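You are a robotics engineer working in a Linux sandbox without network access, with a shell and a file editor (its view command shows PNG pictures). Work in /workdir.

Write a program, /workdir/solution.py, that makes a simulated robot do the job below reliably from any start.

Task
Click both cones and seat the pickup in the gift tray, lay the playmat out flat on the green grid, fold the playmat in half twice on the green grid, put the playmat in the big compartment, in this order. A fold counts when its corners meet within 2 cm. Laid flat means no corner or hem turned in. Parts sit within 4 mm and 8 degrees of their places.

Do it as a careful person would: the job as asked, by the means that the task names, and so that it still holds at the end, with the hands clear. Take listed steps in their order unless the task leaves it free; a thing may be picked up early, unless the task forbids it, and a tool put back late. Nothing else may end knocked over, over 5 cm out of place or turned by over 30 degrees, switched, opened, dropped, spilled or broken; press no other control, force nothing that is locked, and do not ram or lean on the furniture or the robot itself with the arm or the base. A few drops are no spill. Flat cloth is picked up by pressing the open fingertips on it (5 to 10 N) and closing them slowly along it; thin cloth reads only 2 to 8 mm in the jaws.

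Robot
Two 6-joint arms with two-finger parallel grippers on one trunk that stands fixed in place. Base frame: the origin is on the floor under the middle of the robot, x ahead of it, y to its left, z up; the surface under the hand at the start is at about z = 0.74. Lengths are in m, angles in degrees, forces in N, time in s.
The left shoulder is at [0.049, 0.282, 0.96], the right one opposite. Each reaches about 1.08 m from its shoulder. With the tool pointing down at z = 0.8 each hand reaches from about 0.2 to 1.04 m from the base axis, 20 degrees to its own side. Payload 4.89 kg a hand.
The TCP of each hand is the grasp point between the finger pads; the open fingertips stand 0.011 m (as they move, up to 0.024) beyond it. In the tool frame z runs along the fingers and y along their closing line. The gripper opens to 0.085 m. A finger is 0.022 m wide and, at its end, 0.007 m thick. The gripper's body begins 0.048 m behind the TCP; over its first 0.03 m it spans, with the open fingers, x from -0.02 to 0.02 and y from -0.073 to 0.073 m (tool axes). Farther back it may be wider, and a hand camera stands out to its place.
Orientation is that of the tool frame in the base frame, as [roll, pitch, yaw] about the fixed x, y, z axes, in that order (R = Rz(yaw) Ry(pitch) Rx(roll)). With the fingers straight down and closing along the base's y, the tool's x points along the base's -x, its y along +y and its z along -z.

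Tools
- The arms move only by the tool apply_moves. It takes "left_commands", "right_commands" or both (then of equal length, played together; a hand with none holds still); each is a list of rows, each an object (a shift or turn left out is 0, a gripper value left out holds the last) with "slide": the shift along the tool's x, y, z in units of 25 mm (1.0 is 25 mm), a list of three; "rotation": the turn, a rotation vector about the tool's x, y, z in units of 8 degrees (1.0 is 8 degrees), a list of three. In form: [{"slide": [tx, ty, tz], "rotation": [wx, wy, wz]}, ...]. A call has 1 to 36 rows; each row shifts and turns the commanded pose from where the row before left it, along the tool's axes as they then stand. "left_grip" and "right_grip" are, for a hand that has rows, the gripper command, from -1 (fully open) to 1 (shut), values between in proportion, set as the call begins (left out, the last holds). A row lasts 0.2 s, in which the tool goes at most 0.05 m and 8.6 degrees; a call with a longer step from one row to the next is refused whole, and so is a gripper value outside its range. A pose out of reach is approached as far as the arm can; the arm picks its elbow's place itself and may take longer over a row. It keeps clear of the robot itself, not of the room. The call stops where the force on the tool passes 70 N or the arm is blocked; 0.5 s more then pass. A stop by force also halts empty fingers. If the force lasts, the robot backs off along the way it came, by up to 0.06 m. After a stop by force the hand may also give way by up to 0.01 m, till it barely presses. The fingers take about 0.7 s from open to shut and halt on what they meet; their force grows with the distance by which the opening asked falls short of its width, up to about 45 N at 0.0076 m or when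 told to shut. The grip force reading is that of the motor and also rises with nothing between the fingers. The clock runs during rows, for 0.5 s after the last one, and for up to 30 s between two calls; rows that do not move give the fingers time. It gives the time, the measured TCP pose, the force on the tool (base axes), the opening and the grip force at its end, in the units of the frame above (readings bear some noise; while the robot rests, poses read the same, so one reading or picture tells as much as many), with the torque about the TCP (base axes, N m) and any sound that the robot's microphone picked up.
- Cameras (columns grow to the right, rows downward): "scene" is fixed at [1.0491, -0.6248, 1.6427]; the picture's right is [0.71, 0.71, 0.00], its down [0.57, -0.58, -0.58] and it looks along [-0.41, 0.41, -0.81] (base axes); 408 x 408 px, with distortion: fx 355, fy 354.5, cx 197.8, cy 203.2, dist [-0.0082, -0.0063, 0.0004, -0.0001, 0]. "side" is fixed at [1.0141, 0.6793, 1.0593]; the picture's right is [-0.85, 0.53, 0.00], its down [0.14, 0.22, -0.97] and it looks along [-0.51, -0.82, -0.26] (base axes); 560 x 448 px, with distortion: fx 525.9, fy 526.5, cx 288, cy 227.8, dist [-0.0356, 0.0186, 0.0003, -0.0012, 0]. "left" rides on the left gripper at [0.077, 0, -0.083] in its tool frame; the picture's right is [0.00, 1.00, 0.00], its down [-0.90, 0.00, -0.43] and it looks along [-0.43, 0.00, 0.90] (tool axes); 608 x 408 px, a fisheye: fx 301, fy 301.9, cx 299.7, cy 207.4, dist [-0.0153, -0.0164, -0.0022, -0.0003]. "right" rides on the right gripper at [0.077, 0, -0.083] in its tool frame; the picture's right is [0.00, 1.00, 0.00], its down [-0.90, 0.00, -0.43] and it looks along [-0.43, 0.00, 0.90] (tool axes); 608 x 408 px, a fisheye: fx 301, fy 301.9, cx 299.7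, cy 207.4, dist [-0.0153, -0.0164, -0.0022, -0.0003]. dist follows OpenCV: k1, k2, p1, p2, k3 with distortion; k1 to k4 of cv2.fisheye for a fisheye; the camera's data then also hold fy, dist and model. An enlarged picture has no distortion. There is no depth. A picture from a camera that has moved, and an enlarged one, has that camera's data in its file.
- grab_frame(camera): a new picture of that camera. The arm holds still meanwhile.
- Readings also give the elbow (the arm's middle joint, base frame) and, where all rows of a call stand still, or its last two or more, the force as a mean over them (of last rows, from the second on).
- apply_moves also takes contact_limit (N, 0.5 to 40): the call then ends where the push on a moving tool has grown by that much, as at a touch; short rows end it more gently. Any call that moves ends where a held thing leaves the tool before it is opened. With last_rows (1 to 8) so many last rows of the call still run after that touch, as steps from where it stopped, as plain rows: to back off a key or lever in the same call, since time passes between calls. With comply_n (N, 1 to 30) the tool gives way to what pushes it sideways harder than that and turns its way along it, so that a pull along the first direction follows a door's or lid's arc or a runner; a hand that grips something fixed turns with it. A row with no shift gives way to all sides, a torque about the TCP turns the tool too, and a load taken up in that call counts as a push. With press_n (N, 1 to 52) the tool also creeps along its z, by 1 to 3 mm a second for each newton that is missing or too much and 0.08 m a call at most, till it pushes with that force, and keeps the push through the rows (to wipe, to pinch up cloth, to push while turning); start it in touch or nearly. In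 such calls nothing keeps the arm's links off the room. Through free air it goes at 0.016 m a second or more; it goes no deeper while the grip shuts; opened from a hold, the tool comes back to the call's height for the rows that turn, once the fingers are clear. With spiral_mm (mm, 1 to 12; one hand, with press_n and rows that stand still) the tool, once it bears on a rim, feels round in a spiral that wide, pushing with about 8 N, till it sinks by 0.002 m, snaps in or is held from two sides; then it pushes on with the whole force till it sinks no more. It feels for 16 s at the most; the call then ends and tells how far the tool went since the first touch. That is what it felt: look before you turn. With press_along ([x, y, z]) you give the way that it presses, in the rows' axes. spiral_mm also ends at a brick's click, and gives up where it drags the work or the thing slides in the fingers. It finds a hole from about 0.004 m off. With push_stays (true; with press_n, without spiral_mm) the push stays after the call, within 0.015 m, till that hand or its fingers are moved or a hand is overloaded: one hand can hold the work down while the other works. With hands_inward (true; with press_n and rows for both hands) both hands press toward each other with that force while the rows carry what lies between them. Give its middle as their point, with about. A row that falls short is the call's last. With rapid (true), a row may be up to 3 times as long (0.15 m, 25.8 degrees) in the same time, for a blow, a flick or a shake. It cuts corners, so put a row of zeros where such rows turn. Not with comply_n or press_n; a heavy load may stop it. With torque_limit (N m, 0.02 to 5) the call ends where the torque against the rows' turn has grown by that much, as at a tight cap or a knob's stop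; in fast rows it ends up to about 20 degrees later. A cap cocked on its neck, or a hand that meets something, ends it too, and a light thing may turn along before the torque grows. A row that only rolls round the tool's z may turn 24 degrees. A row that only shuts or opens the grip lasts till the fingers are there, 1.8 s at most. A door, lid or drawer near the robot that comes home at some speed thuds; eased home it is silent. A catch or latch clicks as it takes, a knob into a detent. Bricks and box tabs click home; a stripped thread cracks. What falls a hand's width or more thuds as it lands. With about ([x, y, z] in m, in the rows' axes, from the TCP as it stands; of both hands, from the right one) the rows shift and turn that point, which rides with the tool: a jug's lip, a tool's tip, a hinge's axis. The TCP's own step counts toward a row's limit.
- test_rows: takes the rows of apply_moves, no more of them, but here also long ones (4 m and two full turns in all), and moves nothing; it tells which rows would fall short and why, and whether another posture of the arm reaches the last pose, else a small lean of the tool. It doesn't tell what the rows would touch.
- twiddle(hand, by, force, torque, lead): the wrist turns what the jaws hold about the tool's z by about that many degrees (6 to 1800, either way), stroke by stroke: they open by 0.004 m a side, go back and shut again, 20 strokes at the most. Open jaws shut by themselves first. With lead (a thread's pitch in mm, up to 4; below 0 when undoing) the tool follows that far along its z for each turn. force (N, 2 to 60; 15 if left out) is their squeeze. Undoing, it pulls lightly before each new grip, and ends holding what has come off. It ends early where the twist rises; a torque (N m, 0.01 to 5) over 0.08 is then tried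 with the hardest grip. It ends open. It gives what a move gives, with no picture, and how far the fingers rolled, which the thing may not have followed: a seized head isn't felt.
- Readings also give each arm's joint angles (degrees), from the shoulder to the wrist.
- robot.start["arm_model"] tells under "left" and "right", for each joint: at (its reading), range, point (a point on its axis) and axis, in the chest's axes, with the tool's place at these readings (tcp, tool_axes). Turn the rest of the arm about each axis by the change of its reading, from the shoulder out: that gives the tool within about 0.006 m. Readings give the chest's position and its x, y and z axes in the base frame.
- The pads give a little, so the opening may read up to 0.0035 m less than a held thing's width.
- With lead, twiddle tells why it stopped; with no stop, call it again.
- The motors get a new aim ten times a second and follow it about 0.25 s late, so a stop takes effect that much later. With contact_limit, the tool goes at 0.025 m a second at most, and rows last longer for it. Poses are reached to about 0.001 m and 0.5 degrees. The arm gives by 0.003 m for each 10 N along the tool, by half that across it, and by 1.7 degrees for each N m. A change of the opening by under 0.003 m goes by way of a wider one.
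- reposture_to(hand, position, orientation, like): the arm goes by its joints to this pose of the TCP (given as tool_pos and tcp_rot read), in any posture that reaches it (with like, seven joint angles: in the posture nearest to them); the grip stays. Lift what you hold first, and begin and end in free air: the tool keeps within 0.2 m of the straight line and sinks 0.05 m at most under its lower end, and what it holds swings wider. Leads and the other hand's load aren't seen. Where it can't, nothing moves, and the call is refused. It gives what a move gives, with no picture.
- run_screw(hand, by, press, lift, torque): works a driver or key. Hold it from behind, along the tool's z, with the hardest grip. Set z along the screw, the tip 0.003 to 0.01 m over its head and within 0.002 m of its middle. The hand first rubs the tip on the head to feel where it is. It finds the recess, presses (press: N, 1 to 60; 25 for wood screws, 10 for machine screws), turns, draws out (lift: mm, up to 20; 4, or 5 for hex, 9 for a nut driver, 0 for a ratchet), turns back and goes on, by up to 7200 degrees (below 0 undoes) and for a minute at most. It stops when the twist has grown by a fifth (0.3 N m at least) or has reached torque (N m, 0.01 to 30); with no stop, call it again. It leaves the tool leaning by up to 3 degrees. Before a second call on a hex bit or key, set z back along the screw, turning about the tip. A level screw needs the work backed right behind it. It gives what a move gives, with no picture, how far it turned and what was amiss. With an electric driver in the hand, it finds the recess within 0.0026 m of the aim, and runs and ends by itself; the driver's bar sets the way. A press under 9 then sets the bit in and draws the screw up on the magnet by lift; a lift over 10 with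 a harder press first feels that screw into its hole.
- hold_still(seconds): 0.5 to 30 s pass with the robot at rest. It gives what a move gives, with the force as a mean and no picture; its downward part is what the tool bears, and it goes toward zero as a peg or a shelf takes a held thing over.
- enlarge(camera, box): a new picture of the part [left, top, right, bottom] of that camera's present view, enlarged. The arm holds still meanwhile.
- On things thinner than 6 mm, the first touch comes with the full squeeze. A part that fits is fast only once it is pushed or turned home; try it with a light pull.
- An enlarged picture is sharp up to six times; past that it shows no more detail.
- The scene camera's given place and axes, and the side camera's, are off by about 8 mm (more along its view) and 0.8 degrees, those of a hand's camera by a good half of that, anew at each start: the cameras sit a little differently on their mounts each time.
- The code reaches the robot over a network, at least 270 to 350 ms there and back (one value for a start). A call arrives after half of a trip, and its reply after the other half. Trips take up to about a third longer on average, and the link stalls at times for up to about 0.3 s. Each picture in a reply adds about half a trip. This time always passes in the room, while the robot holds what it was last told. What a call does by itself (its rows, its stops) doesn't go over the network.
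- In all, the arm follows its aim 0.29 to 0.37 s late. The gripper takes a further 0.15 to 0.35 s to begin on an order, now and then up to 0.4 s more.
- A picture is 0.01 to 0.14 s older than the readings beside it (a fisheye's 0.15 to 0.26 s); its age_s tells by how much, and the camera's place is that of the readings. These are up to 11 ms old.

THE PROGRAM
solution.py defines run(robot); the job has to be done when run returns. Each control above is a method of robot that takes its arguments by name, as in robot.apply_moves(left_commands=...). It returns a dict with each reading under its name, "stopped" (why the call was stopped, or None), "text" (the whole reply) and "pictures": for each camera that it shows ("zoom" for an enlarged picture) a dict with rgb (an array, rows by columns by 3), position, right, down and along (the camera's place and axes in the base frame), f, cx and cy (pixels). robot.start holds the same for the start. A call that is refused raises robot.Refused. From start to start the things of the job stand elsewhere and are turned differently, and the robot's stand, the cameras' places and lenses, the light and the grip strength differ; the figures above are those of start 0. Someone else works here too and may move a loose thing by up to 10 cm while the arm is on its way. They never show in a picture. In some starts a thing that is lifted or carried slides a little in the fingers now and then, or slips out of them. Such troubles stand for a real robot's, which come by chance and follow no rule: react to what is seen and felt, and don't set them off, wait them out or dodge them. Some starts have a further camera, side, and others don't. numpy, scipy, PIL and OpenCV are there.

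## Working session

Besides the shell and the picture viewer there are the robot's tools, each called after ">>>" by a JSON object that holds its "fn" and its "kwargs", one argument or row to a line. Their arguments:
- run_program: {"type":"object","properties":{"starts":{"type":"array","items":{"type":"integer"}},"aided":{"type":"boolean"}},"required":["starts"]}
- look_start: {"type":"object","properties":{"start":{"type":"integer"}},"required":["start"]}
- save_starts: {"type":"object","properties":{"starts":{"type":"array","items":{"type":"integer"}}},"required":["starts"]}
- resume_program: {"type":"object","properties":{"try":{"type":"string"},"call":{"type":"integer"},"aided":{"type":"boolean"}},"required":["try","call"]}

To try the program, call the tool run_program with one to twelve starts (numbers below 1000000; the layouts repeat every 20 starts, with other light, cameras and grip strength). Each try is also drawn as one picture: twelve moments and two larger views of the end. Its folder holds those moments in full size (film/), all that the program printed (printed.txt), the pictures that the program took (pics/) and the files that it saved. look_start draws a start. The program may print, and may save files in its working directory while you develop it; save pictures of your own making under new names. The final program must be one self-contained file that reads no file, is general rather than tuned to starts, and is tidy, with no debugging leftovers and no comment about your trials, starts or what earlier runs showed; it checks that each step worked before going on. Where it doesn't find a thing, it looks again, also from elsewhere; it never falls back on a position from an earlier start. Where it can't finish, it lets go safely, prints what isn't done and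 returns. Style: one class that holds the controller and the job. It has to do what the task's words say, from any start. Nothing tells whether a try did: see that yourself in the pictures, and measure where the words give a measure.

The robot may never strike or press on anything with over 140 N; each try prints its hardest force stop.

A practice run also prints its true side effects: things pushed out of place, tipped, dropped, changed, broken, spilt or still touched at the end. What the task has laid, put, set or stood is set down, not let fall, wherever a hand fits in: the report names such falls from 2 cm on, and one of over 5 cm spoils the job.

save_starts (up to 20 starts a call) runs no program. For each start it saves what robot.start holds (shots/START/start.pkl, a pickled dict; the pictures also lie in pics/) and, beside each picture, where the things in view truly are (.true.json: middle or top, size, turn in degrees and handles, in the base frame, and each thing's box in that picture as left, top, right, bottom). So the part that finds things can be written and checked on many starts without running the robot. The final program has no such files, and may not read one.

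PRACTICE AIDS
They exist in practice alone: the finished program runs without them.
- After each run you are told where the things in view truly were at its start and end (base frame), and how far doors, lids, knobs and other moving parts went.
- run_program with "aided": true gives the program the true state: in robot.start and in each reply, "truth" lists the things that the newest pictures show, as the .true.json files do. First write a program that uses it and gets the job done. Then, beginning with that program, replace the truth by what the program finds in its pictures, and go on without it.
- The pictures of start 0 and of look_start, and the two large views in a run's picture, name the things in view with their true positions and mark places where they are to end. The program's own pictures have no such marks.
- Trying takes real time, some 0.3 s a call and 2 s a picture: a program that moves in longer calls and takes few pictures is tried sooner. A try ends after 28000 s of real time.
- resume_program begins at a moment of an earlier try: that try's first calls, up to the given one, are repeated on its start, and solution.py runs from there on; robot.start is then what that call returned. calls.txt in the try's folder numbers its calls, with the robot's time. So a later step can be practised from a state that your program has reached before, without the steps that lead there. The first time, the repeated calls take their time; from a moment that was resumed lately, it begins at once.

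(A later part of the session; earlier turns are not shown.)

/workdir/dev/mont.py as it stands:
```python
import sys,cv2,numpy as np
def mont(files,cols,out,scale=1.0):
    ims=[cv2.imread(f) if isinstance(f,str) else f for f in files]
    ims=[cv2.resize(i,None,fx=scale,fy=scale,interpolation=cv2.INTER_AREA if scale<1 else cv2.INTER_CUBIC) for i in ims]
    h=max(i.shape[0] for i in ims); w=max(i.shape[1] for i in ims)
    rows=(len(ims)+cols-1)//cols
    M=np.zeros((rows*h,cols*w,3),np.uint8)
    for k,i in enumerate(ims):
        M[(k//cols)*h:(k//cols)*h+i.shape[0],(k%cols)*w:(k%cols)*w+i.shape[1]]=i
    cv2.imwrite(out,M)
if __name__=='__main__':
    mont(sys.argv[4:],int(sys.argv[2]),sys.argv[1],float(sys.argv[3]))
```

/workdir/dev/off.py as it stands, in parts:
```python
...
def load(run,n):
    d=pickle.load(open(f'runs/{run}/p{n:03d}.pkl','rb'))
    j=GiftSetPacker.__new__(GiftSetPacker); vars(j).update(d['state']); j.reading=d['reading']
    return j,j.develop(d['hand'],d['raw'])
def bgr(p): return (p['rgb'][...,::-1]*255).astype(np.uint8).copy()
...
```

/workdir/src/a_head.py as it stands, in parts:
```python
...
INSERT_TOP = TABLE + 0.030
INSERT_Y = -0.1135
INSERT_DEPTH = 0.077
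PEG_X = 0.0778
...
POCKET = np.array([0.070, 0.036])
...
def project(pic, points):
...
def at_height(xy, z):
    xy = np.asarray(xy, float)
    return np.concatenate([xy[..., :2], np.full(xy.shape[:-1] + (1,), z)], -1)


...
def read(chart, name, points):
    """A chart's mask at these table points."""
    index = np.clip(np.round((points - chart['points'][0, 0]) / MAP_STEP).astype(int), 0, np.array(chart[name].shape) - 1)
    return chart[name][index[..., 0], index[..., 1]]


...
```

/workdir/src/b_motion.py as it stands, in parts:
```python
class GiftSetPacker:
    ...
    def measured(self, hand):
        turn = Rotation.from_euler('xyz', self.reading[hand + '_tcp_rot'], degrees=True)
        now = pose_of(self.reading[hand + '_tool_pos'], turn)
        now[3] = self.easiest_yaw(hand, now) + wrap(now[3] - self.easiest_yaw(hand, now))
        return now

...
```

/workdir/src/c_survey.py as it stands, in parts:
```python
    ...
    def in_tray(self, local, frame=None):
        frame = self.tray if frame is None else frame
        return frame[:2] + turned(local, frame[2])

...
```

```bash
cd /workdir; cat src/e_matview.py src/f_mat.py
```

```text
    # ------------------------------------------------------ seeing the playmat

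    def chart(self, pics, level=TABLE + 0.002):
        """A map of the grid and its surroundings, each spot from the nearest camera that sees it: points and masks."""
        points = lattice(np.r_[self.grid[:2], 0], GRID + 0.24, MAP_STEP)
        spots = at_height(points, level)
        blind = np.array([sample(pic, ~pic['hidden'], spots) < 1 for pic in pics])
        best = np.argmin(10 * blind + [norm(spots - pic['position']) for pic in pics], 0)
        rgb = np.take_along_axis(np.array([sample(pic, pic['rgb'], spots) for pic in pics]), best[None, ..., None], 0)[0]
        image = {'hsv': cv2.cvtColor(cv2.GaussianBlur(rgb, (0, 0), 0.7), cv2.COLOR_RGB2HSV)}
        seen = ~blind.all(0)
        on_grid = outside(self.grid, GRID, points) < -0.003
        saturation, value = image['hsv'][..., 1], image['hsv'][..., 2]
        bare = colour(image, 'teal') | (~on_grid & (saturation < 0.12) & (value > 0.62))
        lime = cleaned(colour(image, 'lime') & seen, 1)
        road = cleaned(colour(image, 'road') & (saturation < 0.35) & ~bare & seen, 2)
        cloth = lime | cleaned(on_grid & seen & ~bare, 3) | (road & grown(lime, 55) & (value > 0.3))
        found = [patch for patch in patches(~cleaned(~cloth, 2), 1, 4000) if (patch & lime).sum() > 1500]
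        cloth = ndimage.binary_fill_holes(found[0]) if found else np.zeros_like(cloth)
        chart = {'points': points, 'rgb': rgb, 'seen': seen, 'bare': bare & seen, 'cloth': cloth, 'lime': lime & cloth, 'road': road & cloth}
        if not found:
            return None
        chart['rim'] = rim_of(chart, cloth)
        chart['border'] = ndimage.distance_transform_edt(~(cloth & ~grown(lime, 3) & shrunk(cloth, 3))) * MAP_STEP - 0.003
        return chart

    def scan(self):
        """Looks at the grid from above with both hands."""
        x, y = self.grid[:2]
        return self.chart(self.sweep([(x - 0.04, y + 0.13, y - 0.13, TABLE + 0.33, 0)]))

    def mat_corners(self, chart):
        """The green points of the cloth's outline, in the order of the rim.

        Each has its tip, its index on the rim, the hems' directions on and back, and whether it looks like a whole corner.
        """
        rim = chart['rim']
        hull = cv2.convexHull(rim.astype(np.float32))
        ahead, behind = np.roll(rim, -20, 0) - rim, np.roll(rim, 20, 0) - rim
        angles = np.degrees(np.arctan2(cross(ahead, behind), (ahead * behind).sum(1))) % 360
        corners = []
        for k in np.flatnonzero((angles == ndimage.minimum_filter1d(angles, 41, mode='wrap')) & (angles < 140)):
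            hems = [rim[(k + sense * np.arange(12, 46)) % len(rim)] for sense in (1, -1)]
            ways = [bearing(hem[-10:].mean(0) - hem[:10].mean(0)) for hem in hems]
            span = (ways[1] - ways[0] + 30) % 360 - 30
            inward = ways[0] + span / 2
            inside = rim[k] + np.array([[r * heading(inward + share * span) for share in np.linspace(-0.25, 0.25, 5)]
                                        for r in np.linspace(0.008, 0.04, 9)])
            green = read(chart, 'lime', inside).mean()
            if span < 135 and green > 0.6 and cv2.pointPolygonTest(hull, tuple(rim[k]), True) < 0.008:
                sharp = angles[k] < span + 18
                corners.append({'tip': rim[k], 'index': k, 'ways': ways, 'inward': inward, 'whole': 60 < span < 115 and green > 0.93 and sharp})
        return corners

    def mat_hems(self, chart):
        """Pairs of corners with a nearly straight, green stretch of rim between them."""
        rim, hems = chart['rim'], []
        for first, second in itertools.permutations(self.mat_corners(chart), 2):
            between = rim[(first['index'] + np.arange((second['index'] - first['index']) % len(rim))) % len(rim)]
            line = second['tip'] - first['tip']
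            bulge = cross(between - first['tip'], line) / norm(line)
            if 0.11 < norm(line) < 0.39 and -0.06 < bulge.min() and bulge.max() < 0.025 and (read(chart, 'border', between) > 0.008).mean() > 0.7:
                hems.append((first, second))
        return hems

    def box_of(self, chart):
        """Middle and turn (x along the long side), and size, of the least rectangle round the cloth."""
        middle, size, yaw = cv2.minAreaRect(chart['points'][chart['cloth']].astype(np.float32))
        return np.array([*middle, wrap(yaw + 90 * (size[0] < size[1]), 180)]), np.array(sorted(size, reverse=True))

    def chord(self, chart, point, way):
        """Middle and length of the cloth along a line, as the mean of a band 1 cm wide."""
        along = np.arange(-0.25, 0.25, MAP_STEP)
        lines = point + np.linspace(-0.005, 0.005, 5)[:, None, None] * heading(way + 90) + along[:, None] * heading(way)
        ends = np.mean([along[np.flatnonzero(line)[[0, -1]]] if line.any() else (0, 0) for line in read(chart, 'cloth', lines)], 0)
        return point + ends.mean() * heading(way), ends[1] - ends[0]

    def tips(self, chart, frame, size):
        """The rim's points that stand out farthest toward the corners of a rectangle."""
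        ways = rectangle(np.r_[0, 0, frame[2]], (1, 1))
        return chart['rim'][(chart['rim'] @ ways.T).argmax(0)]

    def flatness(self, chart):
        """For a mat that lies open as a whole: its frame, and how wide its green border shows at the corners and at the least."""
        frame, size = self.box_of(chart)
        area = chart['cloth'].sum() * MAP_STEP ** 2 / MAT.prod()
        tips = self.tips(chart, frame, size)
        widths = read(chart, 'border', tips), read(chart, 'border', chart['rim']).min()
        self.log('flatness', frame.round(3), size.round(3), round(area, 3), widths[0].round(3), round(widths[1], 3))
        if np.abs(size - MAT).max() > 0.03 or area < 0.9:
            return None
        return frame, tips, *widths

    # ---------------------------------------------------- handling the playmat

    def pinch(self, goals, opening, force):
        """Presses the open fingertips on the cloth at these poses (hand -> pose) and shuts them; tells whether all hold it."""
        above = {hand: pose(p, TABLE + tip_length(opening) + 0.014, p[3]) for hand, p in goals.items()}
        self.move({hand: self.route(hand, p, TABLE + 0.09) for hand, p in above.items()}, grips=dict.fromkeys(goals, opening), speed=0.18, settle=2)
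        if self.reading['stopped'] or any(norm(self.aim[hand][:3] - p[:3]) > 0.012 for hand, p in above.items()):
            return False
        self.move({hand: [p - [0, 0, 0.013, 0, 0, 0]] for hand, p in above.items()}, speed=0.05, press_n=force, settle=2)
        for hand in goals: self.say('pressed', hand)
        self.rest(goals, grip=0, press_n=force)
        for hand in goals: self.say('shut', hand)
        return self.holds(goals)

    def holds(self, hands):
        return all(self.width(hand) > 0.0008 for hand in hands)

    def release(self, hands, opening=0.04):
        self.rest(hands, grip=opening)
        self.move({hand: [self.raised(hand, 0.07)] for hand in hands}, speed=0.15)

    def carrying(self, grips, middle, way, half, height):
        """Poses for hands that hold cloth on a line across a direction, with the fingertips at this height over the table.

        grips gives for each hand its side of the middle (1 is to the left) and its yaw from that direction.
        """
        return {hand: self.eased(hand, pose(middle + side * half * heading(way + 90), TABLE + SHUT_TIP + height, way + yaw))
                for hand, (side, yaw) in grips.items()}

    def laying(self, grips, end, way, half, length, drag):
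        """Poses along which cloth that hangs by this length lands hem first and is drawn out flat, the hands ending at end."""
        return [self.carrying(grips, end - share * (length + drag) * heading(way), way, half, 0.008 + share * length)
                for share in (1.12, 0.75, 0.4, 0)]

    def swinging(self, grips, start, end, ways, half, height):
        """Poses that take hanging cloth from one place and direction to another."""
        count = 2 + int(abs(ways[1] - ways[0]) / 20)
        return [self.carrying(grips, middle, way, half, height) for middle, way in zip(np.linspace(start, end, count), np.linspace(*ways, count))]

    def grip_choices(self, yaw):
        """All ways for two hands to share a line, with their jaws at mirrored yaws from the direction across it, or half a turn on."""
        for side, left, right in itertools.product((1, -1), *[(0, -180, 180, -360, 360)] * 2):
            yield {'left': (side, side * yaw + left), 'right': (-side, -side * yaw + right)}

    def turnable(self, grips, stops, half):
        """A quick test that the wrists can take a line of two hands through stops (middle, direction)."""
        return all(self.can_turn(hand, pose(middle + side * half * heading(way + 90), 0, way + yaw))
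                   for middle, way in stops for hand, (side, yaw) in grips.items())

    def spot_heap(self, pics):
        """Middle and turn of the heaped mat, and its size."""
        step = 0.003
        points = lattice(np.array([0.75, 0, 0]), (0.9, 1.6), step)
        spots = at_height(points, TABLE + 0.022)
        for pic in sorted(pics, key=lambda pic: -pic['position'][1]):
            lime = cleaned(sample(pic, colour(pic, 'lime') & (pic['hsv'][..., 1] > 0.25), spots) > 0.5, 1)
            for patch in patches(lime, 16, 500)[:1]:
                if not (sample(pic, ~pic['hidden'], spots) < 1)[grown(patch, 2)].any():
                    middle, size, yaw = cv2.minAreaRect(points[patch].astype(np.float32))
                    return np.array([*middle, wrap(yaw, 90)]), np.array(size)
        return None

    def fetch_mat(self):
        """Takes the heaped mat by a fold on the side that faces the grid, and draws it onto the grid."""
        x, y = self.grid[:2]
        near = np.array([x + 0.2, y + 0.3])
        hand = 'left'
        for _ in range(2):
            view = pose(near - [0.03, 0], TABLE + 0.22)
            while self.slack(hand, view) < 0.01:
                view[:2] += 0.02 * (self.base[hand][:2] - view[:2])
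            self.travel({hand: view}, settle=1, grips={hand: OPEN})
            frame, size = self.spot_heap([self.look(hand)])
            self.log('heap', frame.round(3), size.round(3))
            near = frame[:2]
        at = frame[:2] + turned((0, -0.066), frame[2])
        goal = self.eased(hand, pose(at, TABLE + 0.045, frame[2] + 90))
        self.travel({hand: self.eased(hand, pose(at, TABLE + 0.09, frame[2] + 90))}, TABLE + 0.09, grips={hand: 0.05}, settle=1)
        self.go(hand, goal, speed=0.1)
        self.say('heap', hand)
        self.rest([hand], grip=0.001)
        self.say('heap', hand)
        self.tow(hand, frame[2] - 90)

    def tow(self, hand, way):
        """Draws the mat that one hand holds over the grid toward the robot, so that its far end trails out open."""
        x, y = self.grid[:2]
        y -= 0.04
        at, yaw = self.aim[hand][:2], self.aim[hand][3]
        turn = wrap(180 - way)
        stops = [(at, 0.08, 0), (at + 0.08 * heading(way), 0.17, 0), ((x + 0.14, y + 0.07), 0.18, 0.3), ((x + 0.04, y + 0.01), 0.18, 0.65),
                 ((x - 0.07, y), 0.15, 0.95), ((x - 0.16, y), 0.07, 1), ((x - 0.175, y), 0.02, 1)]
        self.go(hand, *[self.eased(hand, pose(xy, TABLE + SHUT_TIP + height, yaw + share * turn)) for xy, height, share in stops], speed=0.15)
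        self.say('towed', hand)
        self.release([hand], 0.06)

    def bed(self, way):
        """Where the middle of the open mat is to lie when it is laid in this direction."""
        return self.grid[:2] + ((0, -0.03) if way % 180 == 0 else (-0.03, -0.03))

    def plan_spread(self, chart):
        """The best way to take the mat by two open corners of one hem and lay it out; None if there is none."""
        plans = []
        for pair in self.mat_hems(chart):
            holds = {side: (corner['tip'] + CORNER_HOLD * heading(corner['inward']), corner['inward']) for side, corner in zip((-1, 1), pair)}
            way = bearing(holds[1][0] - holds[-1][0]) - 90
            rough = sum(not corner['whole'] for corner in pair)
            plans += [(200 * rough + abs(turn) + 40 * (abs(wrap(way + turn)) > 45), holds, way, way + turn)
                      for turn in wrap(np.array([0, 90, -90, 180]) - way) if abs(turn) < 125]
        for _, holds, way, final in sorted(plans, key=lambda plan: plan[0]):
            middle, half = (holds[1][0] + holds[-1][0]) / 2, 0.095
            end = self.bed(round(final)) + (MAT[0] / 2 - 0.03) * heading(final)
            options = []
            for grips in self.grip_choices(-45):
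                goals = {hand: pose(holds[side][0], TABLE + SHUT_TIP, way + yaw + wrap(holds[side][1] - 90 - way - yaw, 180))
                         for hand, (side, yaw) in grips.items()}
                if not self.turnable(grips, [(middle, way), (end, final)], 0.12) or min(self.margin([{hand: p}]) for hand, p in goals.items()) < 0:
                    continue
                lay = self.laying(grips, end, final, 0.12, MAT[0] - 0.02, 0.05)
                start = (lay[0]['left'][:2] + lay[0]['right'][:2]) / 2
                lift = [self.carrying(grips, middle, way, half, 0.08), self.carrying(grips, middle - 0.06 * heading(way), way, half, 0.24)]
                lift += self.swinging(grips, middle - 0.1 * heading(way), start, (way, final), half, 0.385)[1:]
                leant = leaning(goals['left'], bearing(goals['right'][:2] - goals['left'][:2]), 35) + [0, 0, 0.012, 0, 0, 0]
                together = self.clearance(goals) > 0.005
                if self.margin(lift + lay + ([] if together else [{'left': leant, 'right': goals['right']}])) > 0:
                    options.append({'goals': goals, 'leant': None if together else leant, 'grips': grips, 'lift': lift, 'start': start, 'end': end, 'way': final})
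            if options:
                return min(options, key=lambda plan: (plan['leant'] is not None, sum(abs(p[3]) for p in plan['goals'].values())))
        return None

    def spread(self, plan):
        """Takes the mat by two corners, lets it hang, draws the hem taut and lays the mat out."""
        goals, grips, way = plan['goals'], plan['grips'], plan['way']
        if plan['leant'] is None:
            held = self.pinch(goals, CORNER_OPENING, 7)
        else:
            held = self.pinch({'left': goals['left']}, CORNER_OPENING, 7) and self.go('left', self.raised('left', 0.01), plan['leant'], speed=0.08)
            held = held and self.pinch({'right': goals['right']}, CORNER_OPENING, 7)
        if not held:
            self.release(HANDS)
            return
        self.follow(plan['lift'], speed=0.18, settle=2)
        self.follow([self.carrying(grips, plan['start'], way, 0.175, 0.385)], contact_limit=3)
        half = norm(self.aim['left'][:2] - self.aim['right'][:2]) / 2 - 0.002
        for hand in HANDS: self.say('stretched %.3f' % half, hand)
        self.peek('hang')
        length = MAT[0] if half < 0.136 else MAT[1]
        end = plan['end'] - (MAT[0] - length) / 2 * heading(way)
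        self.follow(self.laying(grips, end, way, half, length - 0.02, 0.05), speed=0.15)
        self.peek('laid')
        self.unpinch({hand: way + 45 * side for hand, (side, _) in grips.items()}, CORNER_OPENING)

    def unpinch(self, ways, opening):
        """Opens the fingers while they rest on the cloth and slides each hand in its direction, which smooths the pleats out."""
        self.move({hand: [self.raised(hand, -0.006)] for hand in ways}, speed=0.04, press_n=V['press'], settle=1)
        self.rest(ways, grip=opening, press_n=V['press'])
        self.peek('opened')
        self.move({hand: [self.aim[hand] + np.r_[0.45 * opening * heading(way), 0, 0, 0, 0]] for hand, way in ways.items()},
                  speed=0.04, press_n=V['press'])
        for hand in ways: self.say('smoothed', hand)
        self.move({hand: [self.raised(hand, 0.07)] for hand in ways}, speed=0.15)

    def fold_line(self, chart, way, insets):
        """The two points, to the left and right of a direction and so far inside the rim, that halve the cloth along it."""
        middle, width = self.chord(chart, chart['points'][chart['cloth']].mean(0), way + 90)
        points = {}
        for side, inset in insets.items():
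            across = side * heading(way + 90)
            halving, _ = self.chord(chart, middle + (width / 2 - 0.03) * across, way)
            centre, span = self.chord(chart, halving, way + 90)
            points[side] = centre + (span / 2 - inset) * across
        return points

    def plan_fold(self, points, length, finals):
        """A way to lift the cloth by two points of its middle line and lay it down doubled.

        finals lists the choices, best first, of the direction to lay it in and the place where the hands end.
        """
        middle, half = (points[1] + points[-1]) / 2, norm(points[1] - points[-1]) / 2
        across = bearing(points[1] - points[-1]) - 90
        for final, end in finals:
            for flip in (1, -1):
                way = final - wrap(final - across - (0 if flip == 1 else 180))
                if abs(final - way) > 115:
                    continue
                options = []
                for grips in self.grip_choices(90):
                    if self.turnable(grips, [(middle, way), (end, final)], half):
                        lay = self.laying(grips, end, final, half, length, 0.035)
                        start = (lay[0]['left'][:2] + lay[0]['right'][:2]) / 2
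                        steps = [self.carrying(grips, middle, way, half, 0)] + self.swinging(grips, middle, start, (way, final), half, 0.008 + 1.12 * length) + lay[1:]
                        options.append((min(self.margin(steps), 0.01), -max(norm(p[4:]) for step in steps for p in step.values()), len(options), grips, steps))
                for margin, _, _, grips, steps in sorted(options, reverse=True):
                    if margin > 0 and not any(p[4:].any() for p in steps[0].values()):
                        return steps
        return None

    def fold(self, chart, first):
        """Folds the cloth across its long side."""
        x, y = self.grid[:2]
        if first:
            finals = [(way, np.array([x - 0.045, y + shift]) + 0.085 * heading(way)) for shift in (-0.02, 0.04, -0.08) for way in (-90, 90)]
        else:
            finals = [(way, np.array([x - 0.03, y + shift]) + 0.07 * heading(way)) for shift in (-0.02, 0.04, -0.08) for way in (0, 180)]
        length, insets = (MAT[0] / 2 - 0.02, {1: 0.015, -1: 0.015}) if first else (MAT[1] / 2 - 0.02, {1: 0.017, -1: 0.017})
        points = self.fold_line(chart, self.box_of(chart)[0][2], insets)
        steps = self.plan_fold(points, length, finals)
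        require(steps, 'the playmat lies out of reach for folding')
        self.travel({hand: self.eased(hand, p + [0, 0, 0.17, 0, 0, 0]) for hand, p in steps[0].items()}, settle=2, grips=dict.fromkeys(HANDS, 0.045))
        close = self.chart([self.look(hand) for hand in HANDS], TABLE + (0.002 if first else 0.005))
        again = self.fold_line(close, self.box_of(chart)[0][2], insets)
        self.log('fold line', points, again)
        self.note('line', close, marks=again.values())
        steps = self.plan_fold(again, length, finals)
        held = self.pinch(steps[0], 0.045 if first else 0.05, 7 if first else 10)
        require(held, 'no hold')
        self.follow(steps[1:2], speed=0.12)
        self.peek('hang')
        self.follow(steps[2:], speed=0.11)
        self.peek('laid')
        self.release(HANDS)
        return bearing(sum(steps[-1][hand][:2] - steps[-3][hand][:2] for hand in HANDS))


    # ------------------------------------------------------------ the gift tray

    def slide_tray(self, by):
        """Clamps a wall of the big compartment and slides the gift tray over the table."""
        hand = 'right'
        for attempt in range(3):
            walls = [((0, (TRAY[1] - TRAY_WALL) / 2), 0), *[((side * (TRAY[0] - TRAY_WALL) / 2, COMPARTMENT_Y), 90) for side in (1, -1)]]
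            local, turn = min(walls, key=lambda wall: abs(wrap(self.tray[2] + wall[1], 180)) + 100 * self.in_tray(wall[0])[1])
            goal = pose(self.in_tray(local), TABLE + 0.018 + SHUT_TIP, wrap(self.tray[2] + turn, 180))
            self.hover(hand, goal, goal[3], TABLE + 0.085, 0.03)
            self.go(hand, goal, contact_limit=4, settle=1)
            if not self.reading['stopped']:
                self.rest([hand], grip=0)
                self.say('wall', hand)
                if self.holds([hand]):
                    before = self.measured(hand)
                    self.go(hand, before + np.r_[by, 0, 0, 0, 0], speed=0.1, settle=2)
                    self.say('slid', hand)
                    self.tray[:2] += self.measured(hand)[:2] - before[:2]
                    self.let_go(hand, 0.025)
                    return
            self.let_go(hand, 0.03)
            self.renew_tray()
        require(False, 'the gift tray could not be slid')

    def renew_tray(self):
        """Looks again where the gift tray stands."""
        self.hover('right', self.tray[:2] - [0.04, 0], 0, TABLE + 0.3)
        frame = self.spot_tray([self.look('right')])
        self.tray = self.search(self.spot_tray) if frame is None else frame
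        require(self.tray is not None, 'the gift tray was not found')

    def clear_grid(self):
        """Slides the gift tray off the grid if it stands in the playmat's way."""
        overlap = rectangle(self.tray, TRAY)[:, 1].max() - (self.grid[1] - GRID[1] / 2)
        if overlap > 0.015:
            self.slide_tray((0, -overlap - 0.015))

    def stow(self, chart, way):
        """Takes the folded mat by the fold that faces this direction and lays it in the big compartment."""
        hand = 'right'
        middle, _ = self.chord(chart, chart['points'][chart['cloth']].mean(0), way + 90)
        middle, length = self.chord(chart, middle, way)
        at, centre = middle + (length / 2 - 0.019) * heading(way), self.in_tray((0, COMPARTMENT_Y))
        plans = []
        for final, yaw in itertools.product(way + wrap(self.tray[2] - way, 90) + np.array([0, -90, 90]), (90, -90, 270, -270)):
            grips = {hand: (0, yaw)}
            lay = self.laying(grips, centre + (length / 2 - 0.012) * heading(final), final, 0, length - 0.02, 0.01)
            lay = [{hand: step[hand] + [0, 0, 0.006, 0, 0, 0]} for step in lay]
            start = lay[0][hand][:2]
            steps = [self.carrying(grips, at, way, 0, 0), self.carrying(grips, at - 0.02 * heading(way), way, 0, 0.08)]
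            steps += self.swinging(grips, middle, start, (way, final), 0, 0.215) + lay
            if self.margin(steps) > 0 and not steps[0][hand][4:].any():
                plans.append((abs(final - way) + abs(steps[0][hand][3]) / 4, len(plans), steps))
        require(plans, 'the folded playmat lies out of reach')
        steps = min(plans)[2]
        self.make_way(hand, steps[0][hand])
        require(self.pinch(steps[0], 0.05, 10), 'no hold')
        self.follow(steps[1:-4], speed=0.13)
        self.peek('carried')
        self.follow(steps[-4:], speed=0.1)
        self.release([hand], 0.035)
```

```bash
cd /workdir; cat dev/tail.py dev/build.sh dev/off.py dev/e25.py dev/e26.py
```

```text
    # ---- dev only
    def log(self, *a):
        print(round(self.reading['clock'], 1), *a)

    def say(self, tag, h):
        l = self.reading
        extra = [x for x in l['text'].split('\n') if not x.startswith(('left', 'right', 'clock', 'chest'))]
        print(round(l['clock'], 1), tag, h, self.measured(h).round(4).tolist(), 'F', l[h + '_force'], 'w', l[h + '_gripper_width'], 'gf', l[h + '_grip_force'], extra)

    def peek(self, tag):
        _peeks[0] += 1
        if PEEK and 'side' in CAMS:
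            c = snap(self, f'{_peeks[0]:02d}_{tag}', 'side', [110, 90, 430, 410])
        elif PEEK:
            c = snap(self, f'{_peeks[0]:02d}_{tag}', 'scene', [80, 70, 330, 320])
        else:
            return
        if c is not None: print('     gaps', gaps(c))

    def note(self, tag, chart, corners=(), marks=()):
        _peeks[0] += 1
        c = truth(self, tag)
        if c is not None: print('     gaps', gaps(c))
        if chart is None: return
        im = draw(chart, corners, None, marks)
        if c is not None:
            for k, p in enumerate(c):
                q = (p[:2] - chart['points'][0, 0]) / MAP_STEP
                at = (int(im.shape[1] - 1 - round(q[1])), int(im.shape[0] - 1 - round(q[0])))
                cv2.circle(im, at, 2, (0, 0, 0), -1); cv2.putText(im, 'ABCD'[k], (at[0] + 5, at[1]), 0, 0.4, (0, 0, 0))
        cv2.imwrite(f'x_{_peeks[0]:02d}_{tag}.png', im[50:-50, 50:-50])

_peeks = [0]
PEEK = True
CAMS = ['side']
import pickle as _pk
np.set_printoptions(suppress=True, linewidth=200)
_dev = GiftSetPacker.develop
_count = [0]
def _develop(self, hand, raw):
    _count[0] += 1
    _pk.dump({'hand': hand, 'raw': raw, 'reading': {k: v for k, v in self.reading.items() if k != 'pictures'},
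              'state': {k: v for k, v in vars(self).items() if k not in ('robot', 'reading', 'first')}}, open(f'p{_count[0]:03d}.pkl', 'wb'))
    self.pic_no = _count[0]
    return _dev(self, hand, raw)
GiftSetPacker.develop = _develop

_truth = {}
class _Spy:
    def __init__(self, robot):
        self._r = robot
        self.start, self.Refused = robot.start, robot.Refused
        self.n = 0
    def __getattr__(self, name):
        f = getattr(self._r, name)
        def call(**kw):
            r = f(**kw)
            self.n += 1
            for t in r.get('truth') or []:
                _truth[t['name']] = t
            return r
        return call

def truth(j, tag=''):
    t = _truth.get('playmat')
    if t:
        print(round(j.reading['clock'], 1), 'call', j.robot.n, 'pic', _count[0], tag, {k: v for k, v in t.items() if k in ('own_corners', 'top_z', 'lies_open') or k not in ('name', 'centre', 'corners', 'box')})
        return np.array(t['own_corners'])

def top(j, name, hand='right'):
    x, y = j.grid[:2]
    j.travel({hand: pose((x - 0.08, y), TABLE + 0.33)}, settle=1, grips={hand: OPEN})
    pic = j.zoom(hand, at_height((x, y), TABLE), 0.25)
    cv2.imwrite(f'x_{name}.png', (pic['rgb'][..., ::-1] * 255).astype(np.uint8))
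    return truth(j, name)

def snap(j, name, cam='side', box=None):
    rep = j.robot.grab_frame(camera=cam) if box is None else j.robot.enlarge(camera=cam, box=box)
    cv2.imwrite(f'x_{name}.png', rep['pictures'][cam if box is None else 'zoom']['rgb'][..., ::-1])
    return truth(j, name)

def pinch(j, goals, opening, force=7, steps=None, tag='pinch'):
    hands = list(goals)
    z = TABLE + tip_length(opening)
    j.travel({h: pose(g[:2], z + 0.012, g[2]) for h, g in goals.items()}, grips=dict.fromkeys(hands, opening), settle=1)
    for h in hands:
        j.go(h, j.raised(h, -0.012), speed=0.05)
        j.rest([h], 3, press_n=force)
        j.say(tag + ' pressed', h)
        for w in steps or (0,):
            j.rest([h], 2, grip=w, press_n=force)
        j.say(tag + ' shut', h)

def pinch2(j, goals, opening, force=7, tag='pinch'):
    hands = list(goals)
    z = TABLE + tip_length(opening)
    j.travel({h: pose(g[:2], z + 0.012, g[2]) for h, g in goals.items()}, grips=dict.fromkeys(hands, opening), settle=1)
    j.move({h: [j.raised(h, -0.011)] for h in hands}, speed=0.05, press_n=force, settle=2)
    for h in hands: j.say(tag + ' pressed', h)
    j.rest(hands, 1, grip=0, press_n=force)
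    for h in hands: j.say(tag + ' shut', h)

def top(j, name, hand=None):
    x, y = j.grid[:2]
    pics = j.sweep([(x - 0.05, y + 0.15, y - 0.15, TABLE + 0.33, 0)])
    pts = at_height(lattice(j.grid, (0.56, 0.6), 0.001), TABLE + 0.002)
    ims = [sample(p, p['rgb'], pts) for p in pics]
    cost = [sample(p, p['hidden'], pts) * 5 + (np.abs(project(p, pts) - p['centre']) > p['centre'] - 8).any(-1) * 5 + norm(pts - p['position']) for p in pics]
    im = np.where((cost[0] < cost[1])[..., None], *ims)
    im = (im[::-1, ::-1, ::-1] * 255).astype(np.uint8).copy()
    c = truth(j, name)
    if c is not None:
        for k, p in enumerate(turned(c[:, :2] - j.grid[:2], -j.grid[2])):
            at = (int(round(300 - p[1] * 1000)), int(round(280 - p[0] * 1000)))
            cv2.circle(im, at, 4, (255, 0, 255), 1); cv2.putText(im, 'ABCD'[k], (at[0] + 5, at[1]), 0, 0.4, (255, 0, 255))
    cv2.imwrite(f'x_{name}.png', im)
    return c

def corner_shots(j, corners, tag, z=0.12):
    x, y = j.grid[:2]
    for k, c in enumerate(corners):
        h = 'left' if c[1] > y else 'right'
        j.hover(h, c[:2], 0, TABLE + z)
        pic = j.zoom(h, at_height(c, TABLE), 0.05)
        cv2.imwrite(f'x_{tag}{k}.png', (pic['rgb'][..., ::-1] * 255).astype(np.uint8))

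def pair(centre, way, half, z, yaws):
    return {h: pose(np.asarray(centre) + SIDE[h] * half * heading(way + 90), TABLE + z, yaws[h] + way) for h in HANDS}

def go2(j, *ps, **kw):
    ok = j.move({h: [p[h] for p in ps] for h in HANDS}, **kw)
    if not ok: print('NOT ok', j.reading['stopped'], j.measured('left').round(3), j.measured('right').round(3))

def gaps(c):
    return {a + b: round(float(norm(c['ABCD'.index(a)] - c['ABCD'.index(b)])) * 1000) for a, b in itertools.combinations('ABCD', 2)}

V = {'press': 3}
import os as _os, time as _time
def save_state(j, name):
    _pk.dump({k: v for k, v in vars(j).items() if k not in ('robot', 'reading', 'room')}, open(f'state_{name}.pkl', 'wb'))
    print('STATE', name, 'call', j.robot.n, 'clock', j.reading['clock'], 'wall', round(_time.time() - _t0))
_t0 = _time.time()
import sys as _sys, traceback as _tb
RUN, START = [int(x) for x in _os.path.basename(_os.getcwd()).split('_start')] if '_start' in _os.getcwd() else (0, 0)
def logged(f):
    def run(robot):
        out, _sys.stdout = _sys.stdout, open('log.txt', 'w', buffering=1)
        try:
            f(_Spy(robot))
        except Exception:
            _tb.print_exc(file=_sys.stdout); print('EXC', _tb.format_exc().splitlines()[-1], file=out)
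        print('wall', round(_time.time() - _t0), _time.ctime())
        _sys.stdout = out
    return run
def restored(robot, run, name):
    j = GiftSetPacker.__new__(GiftSetPacker)
    vars(j).update(_pk.load(open(f'/workdir/runs/{run:03d}_start{START}/state_{name}.pkl', 'rb')))
    j.robot, j.reading = robot, robot.start
    return j
#!/bin/bash
cd /workdir; cat src/[a-y]_*.py dev/tail.py dev/draw.py dev/states.py "$@" > solution.py; python3 -m py_compile solution.py
import sys,json,pickle,time,glob
sys.path.insert(0,'dev'); from mont import mont
exec(''.join(open(f).read() for f in sorted(glob.glob('src/[a-y]_*.py'))))
np.set_printoptions(suppress=True, linewidth=200)
GiftSetPacker.log=lambda s,*a: print(*a)
GiftSetPacker.say=lambda s,*a: None
def load(run,n):
    d=pickle.load(open(f'runs/{run}/p{n:03d}.pkl','rb'))
    j=GiftSetPacker.__new__(GiftSetPacker); vars(j).update(d['state']); j.reading=d['reading']
    return j,j.develop(d['hand'],d['raw'])
def bgr(p): return (p['rgb'][...,::-1]*255).astype(np.uint8).copy()
def edge(im,m,c): im[m&~shrunk(m,1)]=c
def run(robot):
    print('cwd', _os.getcwd(), _os.path.exists('/workdir/runs'), _time.ctime(), _os.cpu_count())
    j = GiftSetPacker(_Spy(robot))
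    j.pack_parts()
    save_state(j, 'rigid')
    j.home = j.tray.copy()
    j.clear_grid()
    save_state(j, 'clear')
    j.fetch_mat()
    save_state(j, 'towed')
    ch = j.scan()
    j.note('scan', ch, j.mat_corners(ch))
    print(j.plan_spread(ch))
    print(_time.ctime())
def finish(j):
    for k in range(3):
        ch = j.scan()
        j.note('scan', ch, j.mat_corners(ch))
        save_state(j, f'scan{k}')
        flat = j.flatness(ch)
        if flat and flat[2].min() > 0.047 and flat[3] > 0.012: break
        plan = j.plan_spread(ch)
        if plan is None or k == 2: return
        j.spread(plan)
    j.fold(ch, True)
    ch = j.scan(); j.note('fold1', ch); save_state(j, 'fold1')
    way = j.fold(ch, False)
    ch = j.scan(); j.note('fold2', ch); save_state(j, 'fold2')
    j.stow(ch, way)
    j.hover('right', j.in_tray((0, COMPARTMENT_Y)) + [-0.03, 0], 0, TABLE + 0.22)
    print(gaps(snap(j, '99_end', 'right', [130, 30, 470, 370])))

@logged
def run(robot):
    j = restored(robot, 30, 'towed')
    V['press'] = 5 if START in (2, 14, 3) else 2
    finish(j)
```

```bash
cd /workdir; for s in 1 5 6 11; do echo == $s; grep -v "^ *$" runs/030_start$s/printed.txt | cut -c1-200 | grep -E "calib|insert|seated|held|heap|Error|touch|spiral|press" | head -40; done
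```

```text
== 1
11.2 calib [397, 368, 328, 427, 450, 414, 256, 264] 0.281 [-1.4 -3.6  2.5  0.8  2.2 -8.1 -2.1 -3.8 10.5 -1.7 -5.4 -3.7] [ 0.6992 -0.0909 -0.0469]
29.7 held [0.0002 0.0006 0.0369] [0.0006 0.0001 0.0369] [0.  1.7 0. ] 0.0002
33.4 insert [  0.7394  -0.4628 196.9795] 14 18 1.0
35.6 held [0.0006 0.0001 0.0369] [0.0009 0.0003 0.0369] [0.  0.4 0. ] 0.00021
40.3 touch -0.0001 right [0.7816, -0.3319, 0.807, -0.0003, -0.2, -0.2] F [0.1, 0.2, 0.6] w 0.0144 gf 23.7 ['heard: snap', "stopped in row 8 (right hand): the force on the tool changed by as much as wa
45.7 insert [  0.7389  -0.4646 196.712 ] 14 20 1.0
45.7 seated cone [0.0004 0.0009] 0
80.5 held [0.0005 0.0006 0.0366] [0.001  0.0002 0.0366] [ 0.   1.8 -0. ] 0.00017
84.7 insert [  0.7394  -0.4648 196.7166] 7 20 0.81
86.9 held [0.001  0.0002 0.0366] [0.0012 0.0003 0.0366] [-0.  0.  0.] 0.00017
91.7 touch -0.0002 right [0.6334, -0.3788, 0.8068, 0.0998, 0.0997, 0.2002] F [0.9, -0.3, 0.3] w 0.0149 gf 24.1 ['heard: snap', "stopped in row 8 (right hand): the force on the tool changed by as much 
96.9 insert [  0.7404  -0.4655 196.9331] 14 21 1.0
96.9 seated cone [-0.      0.0006] 0
117.7 held [ 0.0003 -0.      0.0365] [0.0003 0.0006 0.0365] [-0. -0.  0.] 0.00028
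155.1 held [-0.      0.0005  0.0362] [0.0008 0.0006 0.0362] [ 0.  -0.1 -0. ] 0.00034
162.7 insert [  0.74    -0.4668 197.0467] 11 15 0.85
165.1 held [0.0008 0.0006 0.0362] [0.0023 0.0015 0.0362] [ 0.  -1.4  0. ] 0.00106
172.0 touch 0.0013 right [0.7038, -0.3577, 0.8049, -162.6996, -0.5071, -0.0532] F [0.5, 0.3, 0.0] w 0.0268 gf 24.2 ["stopped in row 4 (right hand): the force on the tool changed by as much as was aske
175.4 insert [  0.74    -0.4668 197.0575] 11 17 0.96
177.7 held [0.0023 0.0015 0.0362] [0.0023 0.0017 0.0362] [ 0.   0.5 -0. ] 0.00104
183.0 touch 0.0014 right [0.7046, -0.3571, 0.8048, -163.2, -0.0867, 0.2872] F [0.5, -0.5, 0.8] w 0.0268 gf 23.6 ["stopped in row 4 (right hand): the force on the tool changed by as much as was asked; 
186.5 insert [  0.7399  -0.4669 197.0666] 11 16 0.96
188.8 held [0.0023 0.0017 0.0362] [0.0023 0.0017 0.0362] [-0.   0.1 -0. ] 0.00106
192.5 touch 0.0014 right [0.7041, -0.3575, 0.8048, -162.699, -0.4711, 0.1675] F [-0.8, 0.6, 0.0] w 0.0268 gf 23.5 ["stopped in row 4 (right hand): the force on the tool changed by as much as was asked
233.5 held [0.0004 0.0002 0.0372] [0.0376 0.01   0.0452] [ 0.  97.8 -0. ] 0.00198
    elif (self.click_cone(hand, held, x) if kind == 'cone' else self.seat_pickup(hand, held)) and self.is_seated(hand, kind, x):
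    held = self.line_up(hand, 'pickup', held, 0, lambda: self.tray[2] + reverse, 0.003)
    self.travel({hand: self.holding_at(held, self.slot(x), INSERT_TOP + 0.045, yaw())}, TABLE + 0.125, settle=2)
    raise RuntimeError(problem)
RuntimeError: an arm could not get where it had to go
== 5
10.9 calib [215, 329, 343, 249, 342, 271, 244, 183] 0.214 [-1.8 -0.6  9.1 -1.9 -7.2 -3.7 -3.5 -0.9 -8.6 -6.5 -3.7  6.9] [ 0.5497  0.0099 -0.1489]
29.3 held [0.     0.0011 0.0377] [0.0011 0.001  0.0377] [-0.  2. -0.] 0.00023
58.4 held [ 0.0008 -0.0007  0.0377] [0.0011 0.0003 0.0377] [ 0.   0.4 -0. ] 0.00018
62.4 insert [ 0.5307 -0.2495 42.3526] 8 21 0.86
64.6 held [0.0011 0.0003 0.0377] [ 0.0013 -0.0002  0.0377] [-0.  -0.1 -0. ] 0.00019
69.8 touch -0.0107 right [0.5522, -0.3852, 0.8184, -0.1002, 0.2002, 0.0997] F [0.1, 0.2, 1.3] w 0.0146 gf 32.8 ["stopped in row 5 (right hand): the force on the tool changed by as much as was asked; t
76.4 spiral -0.0001 right [0.5524, -0.388, 0.8078, -0.0999, -0.0998, 0.1002] F [-1.0, 0.4, 0.9] w 0.0146 gf 33.1 ['the right tool went since the first touch: [0.0005, -0.003, -0.0106]', 'heard: snap',
81.5 insert [ 0.5312 -0.2494 42.2723] 11 15 1.0
81.5 seated cone [ 0.0017 -0.0018] 0
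97.3 held [-0.0002  0.0005  0.0364] [-0.     -0.0001  0.0364] [-0.  -0.1 -0. ] 0.00018
101.1 insert [ 0.5293 -0.2464 42.2675] 14 21 0.94
103.3 held [-0.     -0.0001  0.0364] [-0.0001  0.      0.0364] [-0.  -1.6  0. ] 0.00045
109.9 touch -0.0106 right [0.6641, -0.277, 0.817, -19.9997, 0.2477, -0.1966] F [0.3, 0.4, 0.8] w 0.0152 gf 33.2 ["stopped in row 4 (right hand): the force on the tool changed by as much as was asked; 
127.4 spiral -0.0051 right [0.6621, -0.2803, 0.8115, -20.6991, 0.0104, -0.5384] F [-2.0, 0.7, 6.4] w 0.0149 gf 33.0 ['the right tool went since the first touch: [-0.0024, -0.003, -0.0053]']
128.9 press -0.0038 right [0.6617, -0.2799, 0.8102, -20.6987, 0.1039, -0.5738] F [-2.9, 1.7, 14.1] w 0.0149 gf 32.9 []
130.4 press -0.0035 right [0.662, -0.2795, 0.8099, -20.6988, -0.0603, -0.7255] F [-6.1, 1.7, 28.8] w 0.0149 gf 32.9 []
139.7 insert [ 0.5421 -0.2519 41.5029] 14 13 0.96
141.8 held [-0.0001  0.      0.0364] [-0.0076 -0.0002  0.0371] [  0.  -33.2  -0. ] 0.00034
147.8 touch -0.0098 right [0.6904, -0.2905, 0.8146, -20.1743, 11.7084, 32.8795] F [-0.3, -0.1, 0.8] w 0.0149 gf 32.8 ["stopped in row 4 (right hand): the force on the tool changed by as much as was as
155.1 spiral -0.0093 right [0.6822, -0.2858, 0.8139, -22.0659, 11.4489, 33.5661] F [-0.5, 0.3, 0.4] w 0.0149 gf 32.6 ['the right tool went since the first touch: [-0.0081, 0.0044, -0.0004]', 'stopped 
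158.6 insert [ 0.54   -0.2539 41.4469] 14 21 1.0
160.7 held [-0.0076 -0.0002  0.0371] [-0.0095 -0.      0.0369] [-0.  -1.2 -0. ] 7e-05
165.2 touch 0.0011 right [0.6866, -0.2921, 0.8043, -20.2362, 11.9792, 34.4862] F [0.2, -1.2, 5.0] w 0.0146 gf 32.8 []
166.7 press 0.0016 right [0.6866, -0.2918, 0.8038, -20.1705, 11.9504, 34.2827] F [3.6, -3.1, 14.3] w 0.0146 gf 32.6 ['heard: snap']
172.8 insert [ 0.537  -0.2505 41.521 ] 14 21 0.94
172.8 seated cone [ 0.0031 -0.0032] 0
    raise RuntimeError(problem)
RuntimeError: the cone was not found
== 6
12.2 calib [307, 304, 271, 259, 298, 310, 207, 111] 0.254 [  3.    2.3   4.3  -3.8  -7.7  -5.7   4.1  -3.4   2.2 -12.1   0.8  -1.9] [ 0.6503 -0.04    0.0709]
31.8 held [-0.     -0.0019  0.0358] [0.0004 0.0015 0.0358] [ 0.   0.3 -0. ] 0.00011
    elif (self.click_cone(hand, held, x) if kind == 'cone' else self.seat_pickup(hand, held)) and self.is_seated(hand, kind, x):
    held = self.line_up(hand, 'cone', held, x, lambda: yaw, PEG_HEIGHT + 0.003)
    require(False, 'the insert of the gift tray could not be made out')
    raise RuntimeError(problem)
RuntimeError: the insert of the gift tray could not be made out
== 11
12.0 calib [199, 174, 205, 159, 172, 181, 171, 117] 0.238 [ 3.9  3.5  4.6 -4.5  1.3  4.7 -5.2 -0.8  1.8 -5.9  1.6  5.4] [ 0.6998 -0.0404 -0.028 ]
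27.4 held [ 0.0004 -0.0005  0.0369] [ 0.0006 -0.0002  0.0369] [ 0.   1.2 -0. ] 0.00013
34.5 insert [  0.643   -0.152  163.9415] 14 17 1.0
37.0 held [ 0.0006 -0.0002  0.0369] [ 0.0006 -0.0002  0.0369] [ 0.   0.3 -0. ] 0.00015
43.8 touch -0.0001 left [0.7502, -0.0646, 0.807, -20.1, 0.0939, -0.0344] F [0.4, 0.3, 0.0] w 0.015 gf 34.7 ['heard: snap', "stopped in row 8 (left hand): the force on the tool changed by as much as wa
49.4 insert [  0.6431  -0.1525 163.9415] 14 18 1.0
49.4 seated cone [0.0007 0.0006] 0
63.4 held [-0.0001 -0.0003  0.037 ] [ 0.0008 -0.0001  0.037 ] [-0.   1.5 -0. ] 0.00014
67.4 insert [  0.6432  -0.1528 163.8505] 6 12 1.0
69.8 held [ 0.0008 -0.0001  0.037 ] [ 0.001  -0.0003  0.037 ] [ 0.   0.1 -0. ] 0.00014
76.5 touch -0.0000 left [0.6012, -0.0219, 0.807, 0.2998, -0.1995, -0.101] F [0.0, -0.2, 1.3] w 0.0149 gf 34.5 ['heard: snap', "stopped in row 8 (left hand): the force on the tool changed by as much as
82.1 insert [  0.6438  -0.153  163.9053] 14 21 1.0
82.1 seated cone [0.0002 0.0008] 0
100.4 held [-0.0003 -0.0002  0.0364] [-0.0006  0.0002  0.0364] [ 0.  -0.9  0. ] 0.00025
106.6 insert [  0.6439  -0.1528 163.8864] 7 15 0.95
109.0 held [-0.0006  0.0002  0.0364] [-0.0004 -0.0002  0.0364] [0.  0.7 0. ] 0.00024
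117.0 touch 0.0082 left [0.6759, -0.0435, 0.7982, -15.8002, 0.2197, 0.0418] F [0.2, 1.2, 0.9] w 0.0294 gf 35.0 ["stopped in row 6 (left hand): the force on the tool changed by as much as was asked; th
122.4 insert [  0.6435  -0.153  163.8761] 14 21 1.0
122.4 seated pickup [0.001  0.0001] 0.7
    frame, size = self.spot_heap([self.look(hand)])
TypeError: cannot unpack non-iterable NoneType object
```

View /workdir/start0/pics/000_scene.png

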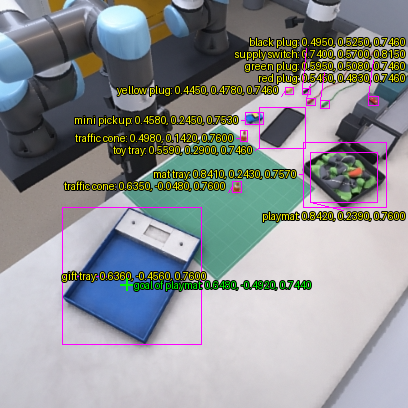

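```bash
cd /workdir; ls runs/030_start5/*.pkl | wc -l; ls runs/030_start6/*.pkl | wc -l; cat > dev/t11.py <<'E'
exec(open('dev/off.py').read())
import sys
run=sys.argv[1]; ims=[]
for n in map(int,sys.argv[2:]):
    j,p=load(run,n)
    im=bgr(p)
    print(n,j.reading['clock'],p['hand'],p['dist'] is None,j.measured(p['hand']).round(3),None if j.tray is None else j.tray.round(4))
    if j.tray is not None:
        for loc in [(-PEG_X,INSERT_Y),(PEG_X,INSERT_Y)]+[(sx*POCKET[0]/2,INSERT_Y+sy*POCKET[1]/2) for sx in(-1,1) for sy in (-1,1)]+[(sx*0.117,INSERT_Y+sy*INSERT_DEPTH/2) for sx in(-1,1) for sy in (-1,1)]:
            u,v=project(p,at_height(j.in_tray(loc),INSERT_TOP))
            if abs(u)<5000: cv2.circle(im,(int(u),int(v)),3,(0,0,255),1)
    cv2.imwrite(f'/tmp/i{n}.png',cv2.resize(im,(608,608)) if p['dist'] is None else cv2.copyMakeBorder(im,100,100,0,0,0)); ims.append(f'/tmp/i{n}.png')
import os; os.system('python3 dev/mont.py /tmp/m.png 3 0.7 '+' '.join(ims))
E
python3 dev/t11.py 030_start6 14 15 16 17 18 19; cat shots/6/pics/000_scene.true.json | python3 -c "
import json,sys
for t in json.load(sys.stdin):
    print(t)" 2>/dev/null| grep -i gift
```

```text
40
20
14 38.9 right False [  0.486  -0.33    1.011 -15.      0.071  -0.122] [  0.6834  -0.2542 329.3523]
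15 42.2 right True [  0.559  -0.312   0.85  -14.9     0.071  -0.122] [  0.684   -0.2526 329.5293]
16 45.3 right False [  0.484  -0.329   1.009 -15.      0.007   0.412] [  0.684   -0.2526 329.5293]
17 48.7 right True [  0.56   -0.312   0.852 -15.4    -0.017   0.316] [  0.684   -0.2526 329.5293]
18 51.7 right False [  0.484  -0.332   1.009 -15.4     0.027   0.096] [  0.684   -0.2526 329.5293]
19 55.1 right True [  0.559  -0.312   0.851 -15.      0.     -0.   ] [  0.6832  -0.2521 329.367 ]
```

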